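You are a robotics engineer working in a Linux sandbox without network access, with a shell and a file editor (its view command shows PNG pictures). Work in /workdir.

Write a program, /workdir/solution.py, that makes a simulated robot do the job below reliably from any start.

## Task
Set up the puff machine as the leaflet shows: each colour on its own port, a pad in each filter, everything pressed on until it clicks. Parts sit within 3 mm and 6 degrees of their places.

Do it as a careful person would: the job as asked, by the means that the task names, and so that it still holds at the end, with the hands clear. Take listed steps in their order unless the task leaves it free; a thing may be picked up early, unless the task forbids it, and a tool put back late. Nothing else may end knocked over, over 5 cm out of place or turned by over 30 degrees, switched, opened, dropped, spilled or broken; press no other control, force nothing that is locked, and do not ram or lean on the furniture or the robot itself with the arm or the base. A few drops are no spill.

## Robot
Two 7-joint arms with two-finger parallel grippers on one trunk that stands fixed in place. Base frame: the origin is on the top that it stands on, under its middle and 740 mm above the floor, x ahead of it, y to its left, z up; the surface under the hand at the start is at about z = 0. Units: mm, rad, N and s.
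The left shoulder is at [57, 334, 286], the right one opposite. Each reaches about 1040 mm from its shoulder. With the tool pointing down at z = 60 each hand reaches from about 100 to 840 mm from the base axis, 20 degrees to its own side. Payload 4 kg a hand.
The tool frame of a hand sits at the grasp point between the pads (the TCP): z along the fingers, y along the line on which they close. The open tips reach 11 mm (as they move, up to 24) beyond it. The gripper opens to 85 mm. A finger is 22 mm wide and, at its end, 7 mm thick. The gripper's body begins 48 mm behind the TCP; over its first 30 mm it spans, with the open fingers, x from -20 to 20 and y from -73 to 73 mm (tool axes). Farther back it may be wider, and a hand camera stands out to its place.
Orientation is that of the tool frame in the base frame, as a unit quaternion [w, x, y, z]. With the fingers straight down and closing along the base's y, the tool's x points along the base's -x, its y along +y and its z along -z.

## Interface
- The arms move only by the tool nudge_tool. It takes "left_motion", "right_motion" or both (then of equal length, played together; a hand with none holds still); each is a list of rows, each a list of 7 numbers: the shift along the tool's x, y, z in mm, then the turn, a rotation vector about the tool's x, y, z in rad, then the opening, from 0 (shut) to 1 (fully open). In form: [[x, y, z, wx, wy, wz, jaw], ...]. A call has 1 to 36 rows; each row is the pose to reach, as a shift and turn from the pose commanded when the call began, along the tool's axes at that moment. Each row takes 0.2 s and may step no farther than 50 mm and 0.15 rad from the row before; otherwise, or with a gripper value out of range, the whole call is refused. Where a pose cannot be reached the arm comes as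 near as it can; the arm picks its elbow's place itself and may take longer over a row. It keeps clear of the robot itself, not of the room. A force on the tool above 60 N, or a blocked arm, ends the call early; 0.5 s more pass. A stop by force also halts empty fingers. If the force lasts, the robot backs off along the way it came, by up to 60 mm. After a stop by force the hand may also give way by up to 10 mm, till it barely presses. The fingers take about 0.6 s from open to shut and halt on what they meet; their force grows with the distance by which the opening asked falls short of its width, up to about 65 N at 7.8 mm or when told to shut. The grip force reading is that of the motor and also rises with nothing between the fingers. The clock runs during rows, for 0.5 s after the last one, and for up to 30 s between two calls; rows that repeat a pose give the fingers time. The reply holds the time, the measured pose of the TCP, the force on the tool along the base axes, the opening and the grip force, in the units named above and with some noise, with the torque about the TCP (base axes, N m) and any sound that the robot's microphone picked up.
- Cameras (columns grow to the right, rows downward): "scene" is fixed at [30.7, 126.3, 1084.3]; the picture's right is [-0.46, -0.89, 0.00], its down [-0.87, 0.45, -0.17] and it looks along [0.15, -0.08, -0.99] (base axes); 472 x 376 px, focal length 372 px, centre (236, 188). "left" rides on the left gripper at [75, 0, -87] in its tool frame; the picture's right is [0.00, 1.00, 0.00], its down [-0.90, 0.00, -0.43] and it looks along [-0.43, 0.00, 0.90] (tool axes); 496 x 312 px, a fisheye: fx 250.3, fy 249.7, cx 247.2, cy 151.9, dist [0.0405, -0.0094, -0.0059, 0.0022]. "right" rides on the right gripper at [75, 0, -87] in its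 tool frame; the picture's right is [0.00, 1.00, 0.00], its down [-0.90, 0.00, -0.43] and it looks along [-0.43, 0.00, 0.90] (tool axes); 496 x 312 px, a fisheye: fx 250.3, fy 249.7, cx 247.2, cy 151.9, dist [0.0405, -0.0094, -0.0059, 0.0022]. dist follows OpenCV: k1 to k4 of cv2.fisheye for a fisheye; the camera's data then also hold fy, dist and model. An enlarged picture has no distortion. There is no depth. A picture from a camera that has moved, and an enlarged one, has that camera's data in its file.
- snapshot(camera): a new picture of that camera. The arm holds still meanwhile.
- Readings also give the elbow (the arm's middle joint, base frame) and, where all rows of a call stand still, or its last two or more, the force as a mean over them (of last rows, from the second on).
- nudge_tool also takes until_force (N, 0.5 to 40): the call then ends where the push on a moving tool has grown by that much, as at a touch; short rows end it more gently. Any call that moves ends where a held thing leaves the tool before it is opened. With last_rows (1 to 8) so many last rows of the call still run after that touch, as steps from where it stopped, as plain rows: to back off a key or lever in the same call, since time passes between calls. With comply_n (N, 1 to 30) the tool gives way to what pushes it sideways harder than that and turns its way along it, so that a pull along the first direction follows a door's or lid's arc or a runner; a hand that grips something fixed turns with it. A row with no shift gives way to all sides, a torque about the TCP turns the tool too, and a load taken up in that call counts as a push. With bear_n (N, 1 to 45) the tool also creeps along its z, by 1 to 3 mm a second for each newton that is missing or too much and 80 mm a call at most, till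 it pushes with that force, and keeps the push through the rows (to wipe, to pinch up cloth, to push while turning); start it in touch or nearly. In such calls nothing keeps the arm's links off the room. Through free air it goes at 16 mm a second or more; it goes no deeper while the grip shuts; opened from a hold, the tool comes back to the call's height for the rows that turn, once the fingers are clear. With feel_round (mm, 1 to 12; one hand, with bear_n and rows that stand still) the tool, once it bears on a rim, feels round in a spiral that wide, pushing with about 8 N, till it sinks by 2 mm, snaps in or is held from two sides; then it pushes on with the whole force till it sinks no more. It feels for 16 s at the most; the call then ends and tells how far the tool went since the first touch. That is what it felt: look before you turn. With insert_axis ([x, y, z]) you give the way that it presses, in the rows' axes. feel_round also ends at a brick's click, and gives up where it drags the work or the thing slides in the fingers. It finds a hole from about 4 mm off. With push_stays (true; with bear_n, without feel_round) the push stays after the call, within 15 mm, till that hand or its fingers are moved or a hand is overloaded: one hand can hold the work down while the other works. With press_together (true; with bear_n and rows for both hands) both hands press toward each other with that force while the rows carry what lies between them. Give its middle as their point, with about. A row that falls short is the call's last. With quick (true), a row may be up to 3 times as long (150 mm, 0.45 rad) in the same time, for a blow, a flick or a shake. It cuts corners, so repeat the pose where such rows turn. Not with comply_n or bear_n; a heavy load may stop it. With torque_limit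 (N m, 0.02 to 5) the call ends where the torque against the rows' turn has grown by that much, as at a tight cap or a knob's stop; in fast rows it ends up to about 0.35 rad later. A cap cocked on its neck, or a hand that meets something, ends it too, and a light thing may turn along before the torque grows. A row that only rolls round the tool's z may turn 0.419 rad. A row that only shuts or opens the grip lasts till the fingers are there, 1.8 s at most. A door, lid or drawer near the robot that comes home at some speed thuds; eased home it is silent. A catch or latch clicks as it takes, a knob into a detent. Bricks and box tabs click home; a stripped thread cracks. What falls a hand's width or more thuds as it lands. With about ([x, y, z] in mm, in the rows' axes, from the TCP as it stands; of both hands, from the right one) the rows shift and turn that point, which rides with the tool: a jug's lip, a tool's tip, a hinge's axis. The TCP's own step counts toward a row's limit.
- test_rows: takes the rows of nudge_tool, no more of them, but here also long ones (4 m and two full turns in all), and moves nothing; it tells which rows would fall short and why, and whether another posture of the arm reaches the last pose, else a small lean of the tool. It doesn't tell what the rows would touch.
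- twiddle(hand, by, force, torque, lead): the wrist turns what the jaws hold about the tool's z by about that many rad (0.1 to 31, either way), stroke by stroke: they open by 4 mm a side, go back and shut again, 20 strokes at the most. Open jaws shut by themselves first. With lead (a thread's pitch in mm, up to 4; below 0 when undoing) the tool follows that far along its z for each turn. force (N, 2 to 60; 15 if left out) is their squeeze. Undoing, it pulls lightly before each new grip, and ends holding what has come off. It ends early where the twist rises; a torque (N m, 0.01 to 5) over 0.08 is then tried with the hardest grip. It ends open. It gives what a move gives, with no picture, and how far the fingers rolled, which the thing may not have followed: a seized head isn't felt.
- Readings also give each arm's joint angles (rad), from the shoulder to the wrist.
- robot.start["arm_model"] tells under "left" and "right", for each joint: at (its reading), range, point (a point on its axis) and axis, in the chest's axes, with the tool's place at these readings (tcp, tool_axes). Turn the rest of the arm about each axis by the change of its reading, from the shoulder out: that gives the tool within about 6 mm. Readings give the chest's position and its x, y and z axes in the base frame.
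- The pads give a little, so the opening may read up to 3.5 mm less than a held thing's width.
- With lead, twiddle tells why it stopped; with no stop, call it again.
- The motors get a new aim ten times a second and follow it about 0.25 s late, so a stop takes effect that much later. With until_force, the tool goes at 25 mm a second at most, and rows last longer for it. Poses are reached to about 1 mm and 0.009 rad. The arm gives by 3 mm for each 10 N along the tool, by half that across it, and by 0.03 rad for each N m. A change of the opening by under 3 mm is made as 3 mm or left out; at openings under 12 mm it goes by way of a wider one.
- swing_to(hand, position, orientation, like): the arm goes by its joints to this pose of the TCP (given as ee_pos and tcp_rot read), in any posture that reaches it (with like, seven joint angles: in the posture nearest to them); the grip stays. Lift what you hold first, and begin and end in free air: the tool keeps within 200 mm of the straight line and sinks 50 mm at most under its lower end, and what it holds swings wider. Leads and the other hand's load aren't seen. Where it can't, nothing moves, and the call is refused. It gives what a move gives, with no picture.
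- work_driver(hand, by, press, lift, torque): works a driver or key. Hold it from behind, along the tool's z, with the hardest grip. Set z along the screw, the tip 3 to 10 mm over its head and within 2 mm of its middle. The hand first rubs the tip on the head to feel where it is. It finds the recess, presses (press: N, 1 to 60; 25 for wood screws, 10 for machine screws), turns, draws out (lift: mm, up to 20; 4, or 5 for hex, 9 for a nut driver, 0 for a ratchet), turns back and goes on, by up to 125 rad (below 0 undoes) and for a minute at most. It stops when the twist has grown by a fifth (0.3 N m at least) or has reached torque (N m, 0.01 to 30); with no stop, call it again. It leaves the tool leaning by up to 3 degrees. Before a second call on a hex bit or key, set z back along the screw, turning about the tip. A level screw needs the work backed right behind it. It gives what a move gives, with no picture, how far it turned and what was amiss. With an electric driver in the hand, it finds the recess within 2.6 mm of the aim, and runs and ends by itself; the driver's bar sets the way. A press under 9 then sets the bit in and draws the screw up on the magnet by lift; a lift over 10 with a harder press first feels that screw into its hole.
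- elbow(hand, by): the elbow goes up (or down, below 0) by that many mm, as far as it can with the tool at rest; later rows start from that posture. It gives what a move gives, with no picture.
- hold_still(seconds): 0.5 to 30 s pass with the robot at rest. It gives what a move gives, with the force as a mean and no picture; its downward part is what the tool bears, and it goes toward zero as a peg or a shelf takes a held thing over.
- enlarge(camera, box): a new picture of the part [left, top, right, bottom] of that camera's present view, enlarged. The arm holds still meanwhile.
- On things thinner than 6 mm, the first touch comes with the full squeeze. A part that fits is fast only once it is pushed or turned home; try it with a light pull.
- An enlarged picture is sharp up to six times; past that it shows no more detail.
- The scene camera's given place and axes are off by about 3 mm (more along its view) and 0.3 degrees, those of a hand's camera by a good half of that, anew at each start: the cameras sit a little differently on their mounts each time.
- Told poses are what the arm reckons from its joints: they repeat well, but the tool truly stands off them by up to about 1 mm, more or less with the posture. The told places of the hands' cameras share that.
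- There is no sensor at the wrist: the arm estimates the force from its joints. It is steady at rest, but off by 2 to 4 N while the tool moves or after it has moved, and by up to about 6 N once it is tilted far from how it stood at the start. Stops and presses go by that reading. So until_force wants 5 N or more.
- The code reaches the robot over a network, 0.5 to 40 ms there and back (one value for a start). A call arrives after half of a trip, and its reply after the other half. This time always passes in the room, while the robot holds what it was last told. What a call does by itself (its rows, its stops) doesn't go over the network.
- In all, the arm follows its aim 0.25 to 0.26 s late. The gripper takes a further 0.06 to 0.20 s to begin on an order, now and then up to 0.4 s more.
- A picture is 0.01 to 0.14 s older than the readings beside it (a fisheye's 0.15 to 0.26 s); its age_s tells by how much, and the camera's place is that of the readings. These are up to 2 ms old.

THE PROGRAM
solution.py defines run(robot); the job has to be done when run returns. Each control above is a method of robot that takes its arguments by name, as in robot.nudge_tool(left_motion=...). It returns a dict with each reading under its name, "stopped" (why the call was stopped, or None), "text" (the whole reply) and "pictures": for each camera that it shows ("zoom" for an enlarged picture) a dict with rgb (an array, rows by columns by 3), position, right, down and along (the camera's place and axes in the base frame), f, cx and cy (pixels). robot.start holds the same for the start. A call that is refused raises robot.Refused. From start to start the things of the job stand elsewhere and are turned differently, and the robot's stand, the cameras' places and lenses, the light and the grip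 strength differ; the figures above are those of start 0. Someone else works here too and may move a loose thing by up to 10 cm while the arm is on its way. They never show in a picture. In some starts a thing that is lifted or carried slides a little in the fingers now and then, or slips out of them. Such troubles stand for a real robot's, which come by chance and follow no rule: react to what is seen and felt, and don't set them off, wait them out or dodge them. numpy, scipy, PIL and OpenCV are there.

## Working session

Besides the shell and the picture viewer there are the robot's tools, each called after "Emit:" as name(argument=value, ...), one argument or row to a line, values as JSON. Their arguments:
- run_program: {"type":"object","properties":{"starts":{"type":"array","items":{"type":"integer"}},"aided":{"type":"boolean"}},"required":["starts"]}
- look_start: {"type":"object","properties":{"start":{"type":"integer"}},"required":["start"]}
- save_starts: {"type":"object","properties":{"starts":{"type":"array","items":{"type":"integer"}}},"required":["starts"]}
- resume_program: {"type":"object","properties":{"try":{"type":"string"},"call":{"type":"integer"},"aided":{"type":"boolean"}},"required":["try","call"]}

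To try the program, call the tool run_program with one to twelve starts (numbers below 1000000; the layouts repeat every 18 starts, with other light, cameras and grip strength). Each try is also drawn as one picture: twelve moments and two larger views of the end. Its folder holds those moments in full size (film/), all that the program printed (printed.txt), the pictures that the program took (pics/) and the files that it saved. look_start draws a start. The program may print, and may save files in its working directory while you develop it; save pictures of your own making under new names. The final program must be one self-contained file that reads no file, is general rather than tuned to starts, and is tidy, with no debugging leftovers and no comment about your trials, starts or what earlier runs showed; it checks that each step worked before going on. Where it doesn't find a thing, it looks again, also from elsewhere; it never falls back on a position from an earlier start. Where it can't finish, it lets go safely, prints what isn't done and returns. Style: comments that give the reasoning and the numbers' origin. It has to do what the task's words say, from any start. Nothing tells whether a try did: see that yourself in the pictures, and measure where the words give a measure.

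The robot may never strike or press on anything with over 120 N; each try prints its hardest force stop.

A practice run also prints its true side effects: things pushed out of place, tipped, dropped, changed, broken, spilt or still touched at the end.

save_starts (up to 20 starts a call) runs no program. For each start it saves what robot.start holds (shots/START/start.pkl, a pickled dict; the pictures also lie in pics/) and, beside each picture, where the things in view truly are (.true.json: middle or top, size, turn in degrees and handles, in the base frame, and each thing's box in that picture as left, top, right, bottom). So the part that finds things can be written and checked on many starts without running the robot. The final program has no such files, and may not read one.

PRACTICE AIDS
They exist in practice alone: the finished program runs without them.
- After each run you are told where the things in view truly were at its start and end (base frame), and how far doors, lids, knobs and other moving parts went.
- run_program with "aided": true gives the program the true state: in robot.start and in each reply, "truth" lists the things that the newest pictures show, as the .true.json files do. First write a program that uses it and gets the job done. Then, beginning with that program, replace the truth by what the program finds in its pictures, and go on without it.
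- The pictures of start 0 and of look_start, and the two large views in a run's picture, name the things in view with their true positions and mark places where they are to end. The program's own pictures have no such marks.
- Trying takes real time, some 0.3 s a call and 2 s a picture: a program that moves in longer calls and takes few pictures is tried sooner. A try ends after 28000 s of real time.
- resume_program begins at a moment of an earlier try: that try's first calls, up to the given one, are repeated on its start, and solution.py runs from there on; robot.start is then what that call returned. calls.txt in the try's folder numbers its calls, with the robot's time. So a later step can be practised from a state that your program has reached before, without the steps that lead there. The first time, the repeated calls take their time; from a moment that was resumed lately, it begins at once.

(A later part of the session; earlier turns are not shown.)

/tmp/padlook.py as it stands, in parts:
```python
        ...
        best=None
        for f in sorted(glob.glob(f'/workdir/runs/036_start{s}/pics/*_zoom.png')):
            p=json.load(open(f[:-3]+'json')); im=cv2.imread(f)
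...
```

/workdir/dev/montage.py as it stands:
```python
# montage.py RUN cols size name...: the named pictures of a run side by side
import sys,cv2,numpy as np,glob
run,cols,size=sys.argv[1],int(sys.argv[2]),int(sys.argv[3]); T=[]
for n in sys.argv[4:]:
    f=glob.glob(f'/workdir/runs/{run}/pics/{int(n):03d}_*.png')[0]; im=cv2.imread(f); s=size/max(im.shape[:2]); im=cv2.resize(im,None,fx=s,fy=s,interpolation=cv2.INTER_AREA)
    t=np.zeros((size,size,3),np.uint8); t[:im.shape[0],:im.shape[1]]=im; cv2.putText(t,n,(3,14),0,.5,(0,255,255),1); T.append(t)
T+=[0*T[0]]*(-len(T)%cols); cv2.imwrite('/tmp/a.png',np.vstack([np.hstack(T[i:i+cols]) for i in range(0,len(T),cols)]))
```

Emit:
run_program(
  starts=[11002,11004,11008,11009,11012,11013,11015,11017,11024,11032,11014,11018],
)

```text
start 11002: the program ran to its end; ended at 701 s after 462 calls; force stops 0; side effects: none; picture: runs/037_start11002/film.png
truly, at the start (base frame, mm): filter pad middle [139.0, 274.0, 7.0], turned 132.0 degrees; filter pad middle [260.0, -237.0, 7.0], turned -122.0 degrees; green filter cup middle [354.0, 247.0, 16.0], turned -166.0 degrees; green filter cover middle [169.0, 188.0, 15.0], turned -83.0 degrees; green seal middle [346.0, -362.0, 10.0], turned 12.0 degrees; green e-cigarette middle [330.0, 412.0, 56.0], turned -76.0 degrees; red filter cup middle [267.0, -324.0, 15.0], turned 41.0 degrees; red filter cover middle [459.0, 129.0, 15.0], turned -40.0 degrees; red seal middle [195.0, 375.0, 9.0], turned -68.0 degrees; red e-cigarette middle [482.0, -102.0, 56.0], turned -69.0 degrees; flow tube middle [497.0, -145.0, 58.0], turned -69.0 degrees; parts block middle [466.0, -60.0, 12.0], turned -69.0 degrees; puff machine leaflet middle [653.0, 85.0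, 133.0], turned -87.0 degrees; parts block middle [341.0, 368.0, 12.0], turned -76.0 degrees
truly, at the end (base frame, mm): filter pad middle [315.0, 177.0, 75.0], turned 117.0 degrees; filter pad middle [315.0, 91.0, 75.0], turned -139.0 degrees; green filter cup middle [315.0, 178.0, 59.0], turned 169.0 degrees; green filter cover middle [315.0, 178.0, 83.0], turned -83.0 degrees; green seal middle [315.0, 178.0, 101.0], turned -165.0 degrees; green e-cigarette middle [314.0, 178.0, 151.0], turned -71.0 degrees; red filter cup middle [315.0, 92.0, 59.0], turned 25.0 degrees; red filter cover middle [315.0, 92.0, 83.0], turned -55.0 degrees; red seal middle [315.0, 92.0, 101.0], turned -117.0 degrees; red e-cigarette middle [315.0, 92.0, 151.0], turned -10.0 degrees; flow tube middle [315.0, 16.0, 90.0], turned -12.0 degrees

start 11004: the program ran to its end; ended at 718 s after 459 calls; force stops 0; side effects: none; picture: runs/037_start11004/film.png
truly, at the start (base frame, mm): filter pad middle [175.0, 218.0, 7.0], turned -147.0 degrees; filter pad middle [188.0, -18.0, 7.0], turned 52.0 degrees; green filter cup middle [208.0, 211.0, 15.0], turned -49.0 degrees; green filter cover middle [425.0, 57.0, 15.0], turned -158.0 degrees; green seal middle [345.0, -348.0, 10.0], turned 121.0 degrees; green e-cigarette middle [363.0, 434.0, 56.0], turned -85.0 degrees; red filter cup middle [211.0, 92.0, 15.0], turned 97.0 degrees; red filter cover middle [195.0, 498.0, 15.0], turned 60.0 degrees; red seal middle [446.0, 231.0, 9.0], turned 168.0 degrees; red e-cigarette middle [453.0, -186.0, 56.0], turned -52.0 degrees; flow tube middle [481.0, -222.0, 58.0], turned -52.0 degrees; puff machine leaflet middle [576.0, 177.0, 133.0], turned -89.0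 degrees; parts block middle [425.0, -151.0, 12.0], turned -52.0 degrees; parts block middle [367.0, 389.0, 12.0], turned -85.0 degrees
truly, at the end (base frame, mm): filter pad middle [315.0, 178.0, 75.0], turned 3.0 degrees; green filter cup middle [315.0, 178.0, 59.0], turned -60.0 degrees; green filter cover middle [315.0, 178.0, 83.0], turned -139.0 degrees; green seal middle [315.0, 178.0, 101.0], turned -143.0 degrees; green e-cigarette middle [315.0, 178.0, 151.0], turned -88.0 degrees; red filter cup middle [315.0, 92.0, 59.0], turned 82.0 degrees; red filter cover middle [315.0, 92.0, 83.0], turned 94.0 degrees; red seal middle [315.0, 92.0, 101.0], turned 62.0 degrees; red e-cigarette middle [315.0, 92.0, 152.0], turned -51.0 degrees; flow tube middle [315.0, 16.0, 90.0], turned 25.0 degrees
Trying again: the fingers met something on their way to the green cover.
Trying again: the green cover is no longer where it was.

start 11008: the program ran to its end; ended at 801 s after 497 calls; force stops 0; side effects: none; picture: runs/037_start11008/film.png
truly, at the start (base frame, mm): filter pad middle [218.0, 35.0, 7.0], turned -170.0 degrees; filter pad middle [209.0, -199.0, 7.0], turned -93.0 degrees; green filter cup middle [417.0, 405.0, 15.0], turned -67.0 degrees; green filter cover middle [174.0, -82.0, 15.0], turned -13.0 degrees; green seal middle [322.0, -414.0, 10.0], turned 57.0 degrees; green e-cigarette middle [396.0, 286.0, 56.0], turned -79.0 degrees; red filter cup middle [428.0, -223.0, 15.0], turned 76.0 degrees; red filter cover middle [262.0, 258.0, 15.0], turned -109.0 degrees; red seal middle [445.0, 95.0, 9.0], turned 134.0 degrees; red e-cigarette middle [320.0, -273.0, 56.0], turned -89.0 degrees; flow tube middle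 [321.0, -318.0, 58.0], turned -89.0 degrees; puff machine leaflet middle [641.0, 90.0, 133.0], turned -96.0 degrees; parts block middle [405.0, 241.0, 12.0], turned -79.0 degrees; parts block middle [319.0, -228.0, 12.0], turned -89.0 degrees
truly, at the end (base frame, mm): filter pad middle [315.0, 128.0, 75.0], turned -156.0 degrees; green filter cup middle [315.0, 128.0, 59.0], turned -102.0 degrees; green filter cover middle [315.0, 128.0, 83.0], turned -6.0 degrees; green seal middle [315.0, 128.0, 101.0], turned -157.0 degrees; green e-cigarette middle [315.0, 128.0, 151.0], turned -88.0 degrees; red filter cup middle [315.0, 42.0, 59.0], turned 70.0 degrees; red filter cover middle [315.0, 42.0, 83.0], turned -109.0 degrees; red seal middle [315.0, 42.0, 101.0], turned 47.0 degrees; red e-cigarette middle [315.0, 41.0, 151.0], turned -56.0 degrees; flow tube middle [315.0, -34.0, 90.0], turned -65.0 degrees
Trying again: the fingers shut to 0.0 mm on the red cover.
Trying again: the red cover is no longer where it was.
Trying again: lifting the green cover was stopped: stopped in row 3 (left hand): the held thing left the tool; the commanded pose is now the measured one.

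start 11009: the program ran to its end; ended at 805 s after 487 calls; force stops 0; side effects: none; picture: runs/037_start11009/film.png
truly, at the start (base frame, mm): filter pad middle [366.0, 193.0, 7.0], turned -16.0 degrees; filter pad middle [103.0, -167.0, 7.0], turned -93.0 degrees; green filter cup middle [125.0, 143.0, 15.0], turned -151.0 degrees; green filter cover middle [372.0, 47.0, 15.0], turned -111.0 degrees; green seal middle [158.0, 52.0, 10.0], turned 141.0 degrees; green e-cigarette middle [274.0, 370.0, 56.0], turned -93.0 degrees; red filter cup middle [162.0, -143.0, 15.0], turned 130.0 degrees; red filter cover middle [138.0, -21.0, 15.0], turned -55.0 degrees; red seal middle [386.0, 376.0, 9.0], turned 160.0 degrees; red e-cigarette middle [368.0, -259.0, 56.0], turned -106.0 degrees; flow tube middle [356.0, -302.0, 58.0], turned -106.0 degrees; puff machine leaflet middle [591.0, -79.0, 133.0], turned -85.0 degrees; parts block middle [381.0, -216.0, 12.0], turned -106.0 degrees; parts block middle [272.0, 325.0, 12.0], turned -93.0 degrees
truly, at the end (base frame, mm): green filter cup middle [265.0, 128.0, 59.0], turned -151.0 degrees; green filter cover middle [265.0, 128.0, 83.0], turned -81.0 degrees; green seal middle [265.0, 128.0, 101.0], turned -59.0 degrees; green e-cigarette middle [265.0, 128.0, 151.0], turned -88.0 degrees; red filter cup middle [265.0, 42.0, 59.0], turned -180.0 degrees; red filter cover middle [265.0, 42.0, 83.0], turned -59.0 degrees; red seal middle [265.0, 42.0, 101.0], turned 78.0 degrees; red e-cigarette middle [265.0, 42.0, 151.0], turned -57.0 degrees; flow tube middle [266.0, -34.0, 90.0], turned -113.0 degrees
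Trying again: the fingers shut to 13.6 mm on the red seal.
Trying again: the red seal is no longer where it was.

start 11012: the program ran to its end; ended at 895 s after 511 calls; force stops 0; side effects: none; picture: runs/037_start11012/film.png
truly, at the start (base frame, mm): filter pad middle [149.0, 243.0, 7.0], turned -166.0 degrees; filter pad middle [452.0, -192.0, 7.0], turned -7.0 degrees; green filter cup middle [425.0, 233.0, 15.0], turned 155.0 degrees; green filter cover middle [204.0, -8.0, 15.0], turned 171.0 degrees; green seal middle [163.0, -183.0, 10.0], turned -7.0 degrees; green e-cigarette middle [293.0, 271.0, 56.0], turned -72.0 degrees; red filter cup middle [228.0, -404.0, 15.0], turned -162.0 degrees; red filter cover middle [422.0, -40.0, 15.0], turned 47.0 degrees; red seal middle [183.0, 189.0, 10.0], turned 86.0 degrees; red e-cigarette middle [308.0, -418.0, 56.0], turned -91.0 degrees; flow tube middle [307.0, -463.0, 58.0], turned -91.0 degrees; parts block middle [309.0, -373.0, 12.0], turned -91.0 degrees; puff machine leaflet middle [599.0, -87.0, 133.0], turned -91.0 degrees; parts block middle [307.0, 228.0, 12.0], turned -72.0 degrees
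truly, at the end (base frame, mm): filter pad middle [316.0, 28.0, 75.0], turned -170.0 degrees; filter pad middle [315.0, -58.0, 75.0], turned -31.0 degrees; green filter cup middle [315.0, 28.0, 59.0], turned 149.0 degrees; green filter cover middle [315.0, 28.0, 83.0], turned -179.0 degrees; green seal middle [315.0, 28.0, 101.0], turned -95.0 degrees; green e-cigarette middle [315.0, 28.0, 151.0], turned -72.0 degrees; red filter cup middle [315.0, -58.0, 59.0], turned -106.0 degrees; red filter cover middle [315.0, -58.0, 83.0], turned 72.0 degrees; red seal middle [315.0, -58.0, 101.0], turned -23.0 degrees; red e-cigarette middle [315.0, -58.0, 151.0], turned -99.0 degrees; flow tube middle [315.0, -134.0, 90.0], turned -36.0 degrees
Trying again: the right hand was stopped on its way: stopped in row 9 (right hand): the held thing left the tool; the commanded pose is now the measured one.

start 11013: the program ran to its end; ended at 947 s after 552 calls; force stops 0; side effects: none; picture: runs/037_start11013/film.png
truly, at the start (base frame, mm): filter pad middle [206.0, 380.0, 7.0], turned -46.0 degrees; filter pad middle [433.0, -45.0, 7.0], turned 83.0 degrees; green filter cup middle [179.0, 288.0, 15.0], turned -105.0 degrees; green filter cover middle [146.0, -50.0, 15.0], turned 147.0 degrees; green seal middle [161.0, -219.0, 10.0], turned 29.0 degrees; green e-cigarette middle [404.0, 328.0, 56.0], turned -71.0 degrees; red filter cup middle [369.0, -417.0, 15.0], turned 43.0 degrees; red filter cover middle [410.0, 64.0, 15.0], turned -71.0 degrees; red seal middle [319.0, 414.0, 9.0], turned 162.0 degrees; red e-cigarette middle [420.0, -350.0, 56.0], turned -85.0 degrees; flow tube middle [424.0, -395.0, 58.0], turned -85.0 degrees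; parts block middle [416.0, -305.0, 12.0], turned -85.0 degrees; parts block middle [419.0, 285.0, 12.0], turned -71.0 degrees; puff machine leaflet middle [611.0, 25.0, 133.0], turned -84.0 degrees
truly, at the end (base frame, mm): green filter cup middle [315.0, 78.0, 59.0], turned -110.0 degrees; green filter cover middle [315.0, 78.0, 83.0], turned 97.0 degrees; green seal middle [315.0, 78.0, 101.0], turned -58.0 degrees; green e-cigarette middle [314.0, 78.0, 151.0], turned -150.0 degrees; red filter cup middle [315.0, -8.0, 59.0], turned 105.0 degrees; red filter cover middle [315.0, -8.0, 83.0], turned -78.0 degrees; red seal middle [315.0, -8.0, 101.0], turned 151.0 degrees; red e-cigarette middle [315.0, -8.0, 151.0], turned -64.0 degrees; flow tube middle [315.0, -84.0, 90.0], turned -79.0 degrees
Trying again: the fingers met something on their way to the red cover.
Trying again: the red cover is no longer where it was.
Trying again: the left hand was stopped on its way: stopped in row 28 (left hand): the held thing left the tool; the commanded pose is now the measured one.

start 11015: the program ran to its end; ended at 640 s after 433 calls; force stops 0; side effects: none; picture: runs/037_start11015/film.png
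truly, at the start (base frame, mm): filter pad middle [232.0, 257.0, 7.0], turned -17.0 degrees; filter pad middle [442.0, -249.0, 7.0], turned 47.0 degrees; green filter cup middle [413.0, 296.0, 16.0], turned 99.0 degrees; green filter cover middle [419.0, -97.0, 15.0], turned 81.0 degrees; green seal middle [404.0, -65.0, 9.0], turned 114.0 degrees; green e-cigarette middle [413.0, 380.0, 56.0], turned -119.0 degrees; red filter cup middle [195.0, -159.0, 15.0], turned -99.0 degrees; red filter cover middle [202.0, 117.0, 15.0], turned 49.0 degrees; red seal middle [423.0, 116.0, 10.0], turned -159.0 degrees; red e-cigarette middle [337.0, -209.0, 56.0], turned -88.0 degrees; flow tube middle [339.0, -254.0, 58.0], turned -88.0 degrees; parts block middle [335.0, -164.0, 12.0], turned -88.0 degrees; parts block middle [392.0, 341.0, 12.0], turned -119.0 degrees; puff machine leaflet middle [608.0, 184.0, 133.0], turned -82.0 degrees
truly, at the end (base frame, mm): filter pad middle [315.0, 179.0, 75.0], turned -27.0 degrees; filter pad middle [315.0, 92.0, 75.0], turned 48.0 degrees; green filter cup middle [315.0, 178.0, 59.0], turned 10.0 degrees; green filter cover middle [315.0, 178.0, 83.0], turned 141.0 degrees; green seal middle [315.0, 178.0, 101.0], turned 57.0 degrees; green e-cigarette middle [315.0, 178.0, 151.0], turned -123.0 degrees; red filter cup middle [315.0, 92.0, 59.0], turned -98.0 degrees; red filter cover middle [315.0, 92.0, 83.0], turned 44.0 degrees; red seal middle [315.0, 92.0, 101.0], turned -137.0 degrees; red e-cigarette middle [315.0, 92.0, 151.0], turned -82.0 degrees; flow tube middle [315.0, 16.0, 90.0], turned -14.0 degrees

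start 11017: the program ran to its end; ended at 1071 s after 579 calls; force stops 0; side effects: none; picture: runs/037_start11017/film.png
truly, at the start (base frame, mm): filter pad middle [367.0, 121.0, 7.0], turned 73.0 degrees; filter pad middle [381.0, -150.0, 7.0], turned -52.0 degrees; green filter cup middle [262.0, 101.0, 15.0], turned 151.0 degrees; green filter cover middle [154.0, -447.0, 15.0], turned 128.0 degrees; green seal middle [248.0, -354.0, 10.0], turned 156.0 degrees; green e-cigarette middle [300.0, 270.0, 56.0], turned -90.0 degrees; red filter cup middle [367.0, -194.0, 15.0], turned 25.0 degrees; red filter cover middle [158.0, -12.0, 15.0], turned 11.0 degrees; red seal middle [361.0, 112.0, 23.0], turned 179.0 degrees; red e-cigarette middle [289.0, -392.0, 56.0], turned -92.0 degrees; flow tube middle [287.0, -437.0, 58.0], turned -92.0 degrees; puff machine leaflet middle [584.0, -68.0, 133.0], turned -82.0 degrees; parts block middle [290.0, -347.0, 12.0], turned -92.0 degrees; parts block middle [300.0, 225.0, 12.0], turned -90.0 degrees
truly, at the end (base frame, mm): green filter cup middle [265.0, 28.0, 59.0], turned 91.0 degrees; green filter cover middle [265.0, 28.0, 83.0], turned 128.0 degrees; green seal middle [265.0, 28.0, 101.0], turned 36.0 degrees; green e-cigarette middle [265.0, 28.0, 151.0], turned -87.0 degrees; red filter cup middle [265.0, -58.0, 59.0], turned 40.0 degrees; red filter cover middle [265.0, -58.0, 83.0], turned 10.0 degrees; red seal middle [265.0, -58.0, 101.0], turned 124.0 degrees; red e-cigarette middle [265.0, -58.0, 151.0], turned -101.0 degrees; flow tube middle [265.0, -134.0, 90.0], turned -104.0 degrees; puff machine leaflet middle [584.0, -68.0, 133.0], turned -82.0 degrees
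Trying again: the fingers shut to 0.0 mm on the red cover.
Trying again: the red cover is no longer where it was.
Trying again: the left hand was stopped on its way: stopped in row 20 (left hand): the held thing left the tool; the commanded pose is now the measured one.
Trying again: lifting the red seal was stopped: stopped in row 3 (right hand): the held thing left the tool; the commanded pose is now the measured one.
Trying again: lifting the flow tube was stopped: stopped in row 4 (right hand): the held thing left the tool; the commanded pose is now the measured one.

start 11024: the program ran to its end; ended at 844 s after 502 calls; force stops 0; side effects: none; picture: runs/037_start11024/film.png
truly, at the start (base frame, mm): filter pad middle [126.0, 160.0, 7.0], turned 164.0 degrees; filter pad middle [355.0, -408.0, 7.0], turned -152.0 degrees; green filter cup middle [246.0, 319.0, 15.0], turned 51.0 degrees; green filter cover middle [96.0, -450.0, 15.0], turned 120.0 degrees; green seal middle [217.0, -297.0, 9.0], turned 18.0 degrees; green e-cigarette middle [348.0, 244.0, 56.0], turned -92.0 degrees; red filter cup middle [357.0, -512.0, 15.0], turned -1.0 degrees; red filter cover middle [160.0, -10.0, 15.0], turned -139.0 degrees; red seal middle [420.0, -16.0, 9.0], turned 7.0 degrees; red e-cigarette middle [243.0, -350.0, 56.0], turned -103.0 degrees; flow tube middle [233.0, -394.0, 58.0], turned -103.0 degrees; puff machine leaflet middle [584.0, -12.0, 133.0], turned -99.0 degrees; parts block middle [253.0, -306.0, 12.0], turned -103.0 degrees; parts block middle [346.0, 199.0, 12.0], turned -92.0 degrees
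truly, at the end (base frame, mm): filter pad middle [315.0, -58.0, 75.0], turned 165.0 degrees; filter pad middle [315.0, 28.0, 75.0], turned -161.0 degrees; green filter cup middle [315.0, 28.0, 59.0], turned 66.0 degrees; green filter cover middle [315.0, 28.0, 83.0], turned 140.0 degrees; green seal middle [315.0, 28.0, 101.0], turned 55.0 degrees; green e-cigarette middle [315.0, 28.0, 151.0], turned -156.0 degrees; red filter cup middle [315.0, -58.0, 59.0], turned 3.0 degrees; red filter cover middle [315.0, -58.0, 83.0], turned -134.0 degrees; red seal middle [315.0, -58.0, 101.0], turned -71.0 degrees; red e-cigarette middle [315.0, -58.0, 151.0], turned -108.0 degrees; flow tube middle [315.0, -134.0, 90.0], turned -112.0 degrees; parts block middle [253.0, -306.0, 12.0], turned -103.0 degrees
Trying again: the fingers shut to 0.0 mm on the red cup.
Trying again: the red cup is no longer where it was.
Trying again: lifting the green seal was stopped: stopped in row 4 (left hand): the held thing left the tool; the commanded pose is now the measured one.

start 11032: the program ran to its end; ended at 778 s after 502 calls; force stops 0; side effects: none; picture: runs/037_start11032/film.png
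truly, at the start (base frame, mm): filter pad middle [787.0, 249.0, 7.0], turned -45.0 degrees; filter pad middle [268.0, -30.0, 7.0], turned -47.0 degrees; green filter cup middle [571.0, 167.0, 15.0], turned 174.0 degrees; green filter cover middle [388.0, 149.0, 15.0], turned 9.0 degrees; green seal middle [422.0, 67.0, 9.0], turned 18.0 degrees; green e-cigarette middle [872.0, 13.0, 56.0], turned -176.0 degrees; red filter cup middle [490.0, -44.0, 15.0], turned 119.0 degrees; red filter cover middle [636.0, -39.0, 15.0], turned 28.0 degrees; red seal middle [895.0, 126.0, 9.0], turned 49.0 degrees; red e-cigarette middle [282.0, -144.0, 56.0], turned -171.0 degrees; flow tube middle [237.0, -151.0, 58.0], turned -171.0 degrees; parts block middle [326.0, -137.0, 12.0], turned -171.0 degrees; puff machine leaflet middle [686.0, -269.0, 133.0], turned 179.0 degrees
truly, at the end (base frame, mm): filter pad middle [628.0, 34.0, 75.0], turned -45.0 degrees; filter pad middle [542.0, 35.0, 75.0], turned 8.0 degrees; green filter cup middle [628.0, 35.0, 59.0], turned 164.0 degrees; green filter cover middle [628.0, 35.0, 83.0], turned 9.0 degrees; green seal middle [628.0, 35.0, 101.0], turned 172.0 degrees; green e-cigarette middle [628.0, 35.0, 151.0], turned -171.0 degrees; red filter cup middle [542.0, 35.0, 59.0], turned 104.0 degrees; red filter cover middle [542.0, 35.0, 83.0], turned 67.0 degrees; red seal middle [542.0, 35.0, 101.0], turned -77.0 degrees; red e-cigarette middle [542.0, 35.0, 151.0], turned -156.0 degrees; flow tube middle [466.0, 35.0, 90.0], turned -161.0 degrees; parts block middle [326.0, -137.0, 12.0], turned -171.0 degrees

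start 11014: the program ran to its end; ended at 799 s after 528 calls; force stops 0; side effects: none; picture: runs/037_start11014/film.png
truly, at the start (base frame, mm): filter pad middle [787.0, 249.0, 7.0], turned -45.0 degrees; filter pad middle [268.0, -30.0, 7.0], turned -47.0 degrees; green filter cup middle [571.0, 167.0, 15.0], turned 174.0 degrees; green filter cover middle [388.0, 149.0, 15.0], turned 9.0 degrees; green seal middle [422.0, 67.0, 9.0], turned 18.0 degrees; green e-cigarette middle [872.0, 13.0, 56.0], turned -176.0 degrees; red filter cup middle [490.0, -44.0, 15.0], turned 119.0 degrees; red filter cover middle [636.0, -39.0, 15.0], turned 28.0 degrees; red seal middle [895.0, 126.0, 9.0], turned 49.0 degrees; red e-cigarette middle [282.0, -144.0, 56.0], turned -171.0 degrees; flow tube middle [237.0, -151.0, 58.0], turned -171.0 degrees; parts block middle [326.0, -137.0, 12.0], turned -171.0 degrees; puff machine leaflet middle [686.0, -269.0, 133.0], turned 179.0 degrees
truly, at the end (base frame, mm): filter pad middle [628.0, 35.0, 75.0], turned -50.0 degrees; filter pad middle [543.0, 35.0, 75.0], turned -47.0 degrees; green filter cup middle [628.0, 35.0, 59.0], turned 163.0 degrees; green filter cover middle [628.0, 35.0, 83.0], turned 8.0 degrees; green seal middle [628.0, 35.0, 101.0], turned -160.0 degrees; green e-cigarette middle [627.0, 35.0, 151.0], turned -169.0 degrees; red filter cup middle [542.0, 35.0, 59.0], turned 139.0 degrees; red filter cover middle [542.0, 35.0, 83.0], turned -7.0 degrees; red seal middle [542.0, 35.0, 101.0], turned -77.0 degrees; red e-cigarette middle [542.0, 34.0, 151.0], turned -127.0 degrees; flow tube middle [466.0, 35.0, 90.0], turned -108.0 degrees; parts block middle [326.0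, -138.0, 12.0], turned -171.0 degrees

start 11018: the program ran to its end; ended at 831 s after 545 calls; force stops 0; side effects: none; picture: runs/037_start11018/film.png
truly, at the start (base frame, mm): filter pad middle [810.0, 112.0, 7.0], turned 59.0 degrees; filter pad middle [196.0, 82.0, 7.0], turned 126.0 degrees; green filter cup middle [722.0, -94.0, 15.0], turned 15.0 degrees; green filter cover middle [532.0, 208.0, 15.0], turned -65.0 degrees; green seal middle [596.0, -22.0, 9.0], turned 82.0 degrees; green e-cigarette middle [910.0, 7.0, 56.0], turned 174.0 degrees; red filter cup middle [646.0, 109.0, 15.0], turned 165.0 degrees; red filter cover middle [916.0, -159.0, 15.0], turned 156.0 degrees; red seal middle [706.0, 56.0, 9.0], turned 43.0 degrees; red e-cigarette middle [209.0, -109.0, 56.0], turned -155.0 degrees; flow tube middle [168.0, -128.0, 58.0], turned -155.0 degrees; puff machine leaflet middle [602.0, -278.0, 133.0], turned 169.0 degrees; parts block middle [249.0, -90.0, 12.0], turned -155.0 degrees
truly, at the end (base frame, mm): filter pad middle [629.0, 35.0, 75.0], turned 84.0 degrees; filter pad middle [542.0, 33.0, 76.0], turned 137.0 degrees; green filter cup middle [628.0, 35.0, 59.0], turned 9.0 degrees; green filter cover middle [628.0, 35.0, 83.0], turned -43.0 degrees; green seal middle [628.0, 35.0, 101.0], turned 172.0 degrees; green e-cigarette middle [628.0, 35.0, 151.0], turned -170.0 degrees; red filter cup middle [542.0, 35.0, 60.0], turned -172.0 degrees; red filter cover middle [542.0, 34.0, 84.0], turned 136.0 degrees; red seal middle [542.0, 34.0, 102.0], turned 45.0 degrees; red e-cigarette middle [542.0, 35.0, 153.0], turned -154.0 degrees; flow tube middle [466.0, 35.0, 90.0], turned -93.0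 degrees
Trying again: the right hand was stopped on its way: stopped in row 10 (right hand): the held thing left the tool; the commanded pose is now the measured one.
Trying again: the fingers shut to 0.0 mm on the red cup.
Trying again: the red cup is no longer where it was.
```

```bash
cd /workdir; sed -e 's/^ports=.*/ports={11004:((315,92),(315,178)),11008:((315,42),(315,128)),11009:((265,42),(265,128)),11013:((315,-8),(315,78)),11017:((265,-58),(265,28)),11018:((542,35),(628,35))}/' -e 's/036_start/037_start/' /tmp/padlook.py > /tmp/padlook2.py; python /tmp/padlook2.py; cp /tmp/a.png /tmp/pads.png; paste <(grep -E "enlarge|snapshot" runs/037_start11018/calls.txt) <(ls runs/037_start11018/pics | grep png | tail -n +4) | sed -n '30,62p'; python dev/montage.py 037_start11018 8 220 $(ls runs/037_start11018/pics | grep png | tail -n +4 | sed -n '33,56p' | cut -c1-3)
```

```text
111 202.6 s enlarge	136_zoom.png
114 211.1 s enlarge	140_zoom.png
117 221.0 s enlarge	143_zoom.png
121 232.2 s enlarge	148_zoom.png
136 266.1 s enlarge	165_zoom.png
151 295.6 s enlarge	182_zoom.png
161 311.7 s enlarge	193_zoom.png
166 322.3 s snapshot	199_left.png
169 324.8 s enlarge	202_zoom.png
172 334.4 s enlarge	205_zoom.png
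176 343.3 s enlarge	210_zoom.png
185 358.2 s enlarge	220_zoom.png
205 375.1 s enlarge	240_zoom.png
210 386.4 s enlarge	246_zoom.png
219 401.2 s enlarge	256_zoom.png
241 419.6 s enlarge	279_zoom.png
245 425.4 s enlarge	283_zoom.png
254 440.2 s enlarge	292_zoom.png
261 447.4 s enlarge	300_zoom.png
268 460.2 s enlarge	307_zoom.png
277 473.5 s enlarge	317_zoom.png
284 480.6 s enlarge	324_zoom.png
289 491.0 s enlarge	330_zoom.png
298 508.5 s enlarge	339_zoom.png
310 520.5 s enlarge	352_zoom.png
318 532.8 s enlarge	360_zoom.png
327 546.9 s enlarge	370_zoom.png
339 557.7 s enlarge	382_zoom.png
354 570.9 s enlarge	397_zoom.png
359 581.9 s enlarge	403_zoom.png
368 597.3 s enlarge	412_zoom.png
379 606.8 s enlarge	423_zoom.png
410 657.2 s enlarge	456_zoom.png
```

View /tmp/pads.png

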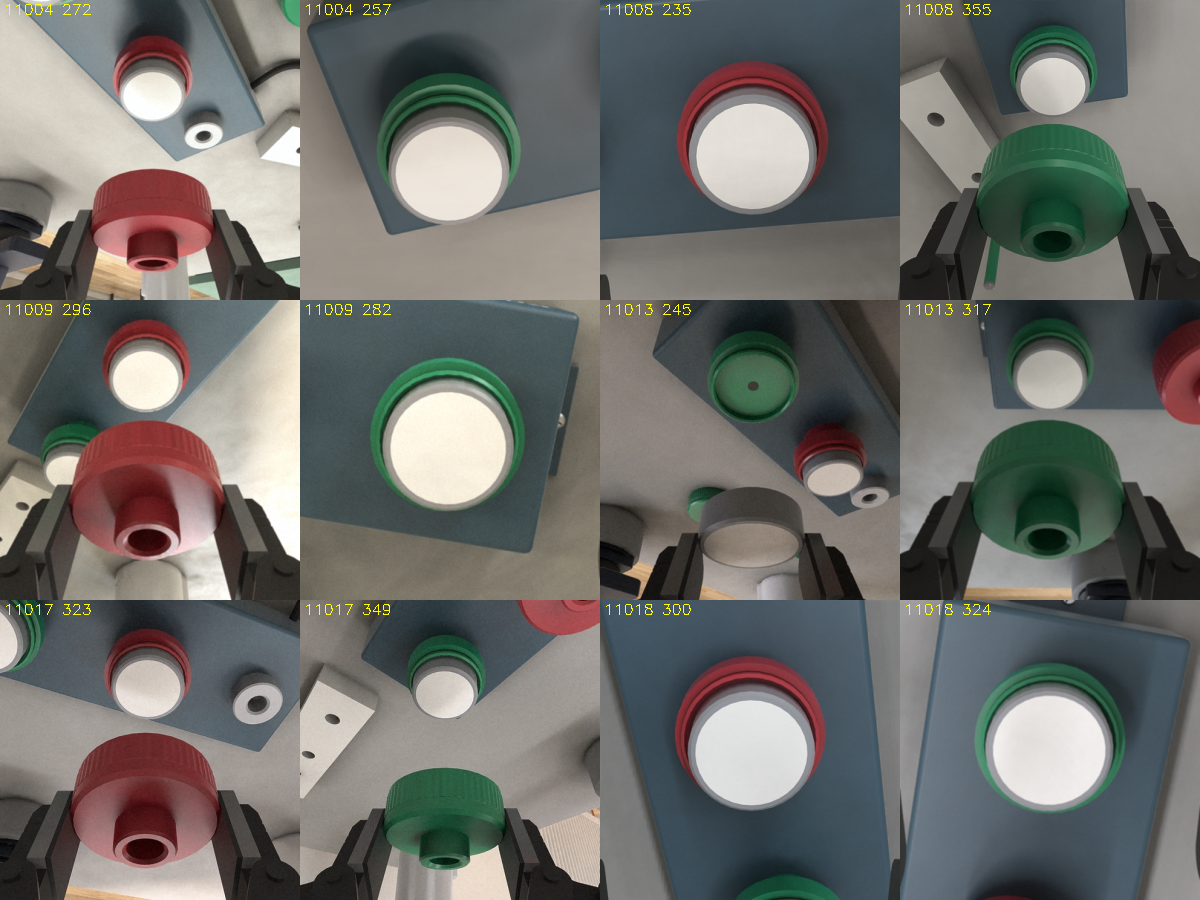

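View /tmp/a.png

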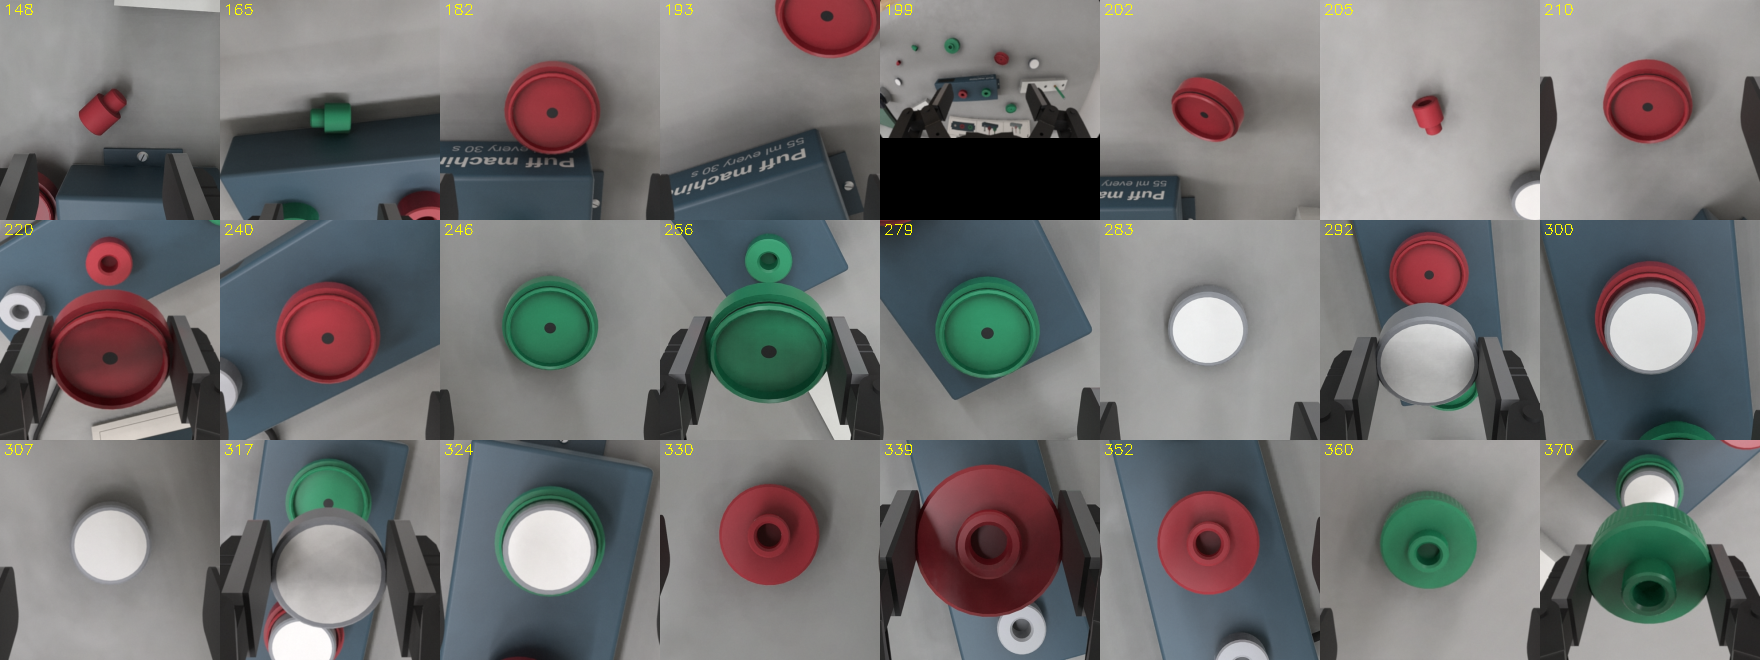

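```bash
cd /workdir; sed -n '185,205p' runs/037_start11018/calls.txt | tr '\n' ';'; cat > solution.py <<'E'
import numpy as np
from scipy.spatial.transform import Rotation
def run(robot):
    s=robot.start
    print([(t['name'],t['centre'],t.get('tilt')) for t in s.get('truth',[]) if 'red' in t['name']])
    side=min(('left','right'),key=lambda h:np.hypot(s[h+'_ee_pos'][0]-542,s[h+'_ee_pos'][1]-35))
    print(side,s[side+'_ee_pos'],s[side+'_force'],s[side+'_finger_gap'],[l for l in s['text'].splitlines() if l.startswith('heard')])
    r=s
    for _ in range(9):
        if r[side+'_force'][2]>48: break
        w,x,y,z=r[side+'_tcp_rot']; A=Rotation.from_quat([x,y,z,w]).as_matrix()
        r=robot.nudge_tool(**{side+'_motion':[[*map(float,A.T@[0,0,-2.0]),0,0,0,0]]})
        print(r[side+'_ee_pos'],r[side+'_force'],[l for l in r['text'].splitlines() if l.startswith('heard')])
E
```

```text
185 358.2 s enlarge;186 359.2 s nudge_tool;187 360.5 s nudge_tool;188 362.0 s nudge_tool;189 362.7 s nudge_tool;190 363.4 s nudge_tool;191 364.1 s nudge_tool;192 364.8 s nudge_tool;193 365.5 s nudge_tool;194 366.2 s nudge_tool;195 366.9 s nudge_tool;196 367.7 s nudge_tool;197 368.4 s nudge_tool;198 369.1 s nudge_tool;199 369.8 s nudge_tool;200 370.5 s nudge_tool;201 371.2 s nudge_tool;202 372.5 s nudge_tool;203 374.0 s nudge_tool;204 375.1 s hold_still;205 375.1 s enlarge;
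```

Emit:
resume_program(
  try="037_start11018",
  call=197,
  aided=true,
)

```text
start 11018: the program ran to its end; ended at 375 s after 9 calls; force stops 0; side effects: pr red cup is still touched; picture: runs/038_start11018/film.png
truly, at the start (base frame, mm): filter pad middle [810.0, 112.0, 7.0], turned 59.0 degrees; filter pad middle [196.0, 82.0, 7.0], turned 126.0 degrees; green filter cup middle [722.0, -94.0, 15.0], turned 15.0 degrees; green filter cover middle [532.0, 208.0, 15.0], turned -65.0 degrees; green seal middle [596.0, -22.0, 9.0], turned 82.0 degrees; green e-cigarette middle [910.0, 7.0, 56.0], turned 174.0 degrees; red filter cup middle [646.0, 109.0, 15.0], turned 165.0 degrees; red filter cover middle [916.0, -159.0, 15.0], turned 156.0 degrees; red seal middle [706.0, 56.0, 9.0], turned 43.0 degrees; red e-cigarette middle [209.0, -109.0, 56.0], turned -155.0 degrees; flow tube middle [168.0, -128.0, 58.0], turned -155.0 degrees; puff machine leaflet middle [602.0, -278.0, 133.0], turned 169.0 degrees; parts block middle [249.0, -90.0, 12.0], turned -155.0 degrees
truly, at the end (base frame, mm): filter pad middle [810.0, 112.0, 7.0], turned 59.0 degrees; filter pad middle [196.0, 82.0, 7.0], turned 126.0 degrees; green filter cup middle [722.0, -94.0, 15.0], turned 15.0 degrees; green filter cover middle [532.0, 208.0, 15.0], turned -65.0 degrees; green seal middle [376.0, 225.0, 9.0], turned -133.0 degrees; green e-cigarette middle [910.0, 7.0, 56.0], turned 174.0 degrees; red filter cup middle [542.0, 35.0, 59.0], turned -177.0 degrees; red filter cover middle [916.0, -159.0, 15.0], turned 156.0 degrees; red seal middle [255.0, 175.0, 10.0], turned 116.0 degrees; red e-cigarette middle [209.0, -109.0, 56.0],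 turned -155.0 degrees; flow tube middle [168.0, -128.0, 58.0], turned -155.0 degrees; puff machine leaflet middle [602.0, -278.0, 133.0], turned 169.0 degrees; parts block middle [249.0, -90.0, 12.0], turned -155.0 degrees; parts block middle [865.0, 12.0, 12.0], turned 174.0 degrees
[('red filter cup', [542.0, 35.0, 63.0], 1), ('red filter cover', [916.0, -159.0, 15.0], 0), ('red seal', [255.0, 175.0, 10.0], 90), ('red e-cigarette', [209.0, -109.0, 56.0], 0)]
left [542.5, 35.5, 78.3] [-7.0, 6.6, 22.1] 50.0 []
[542.3, 35.6, 77.5] [-7.8, 7.0, 24.3] []
[542.3, 35.6, 77.5] [-8.8, 7.7, 27.4] []
[542.6, 35.4, 74.0] [-10.6, 6.3, 25.5] ['heard: snap']
[542.6, 35.3, 74.0] [-11.5, 6.9, 28.8] []
[542.6, 35.3, 74.0] [-12.6, 7.5, 32.2] []
[542.6, 35.3, 74.0] [-13.5, 8.0, 35.3] []
[542.7, 35.2, 73.8] [-14.6, 8.6, 38.3] []
[542.8, 35.2, 73.5] [-15.3, 9.2, 40.4] []
[542.9, 35.3, 73.4] [-16.9, 10.4, 43.9] []
```

```bash
cd /workdir; cp /tmp/final_f.py solution.py; cmp solution.py runs/037_start11018/solution.py && echo restored
```

```text
restored
```

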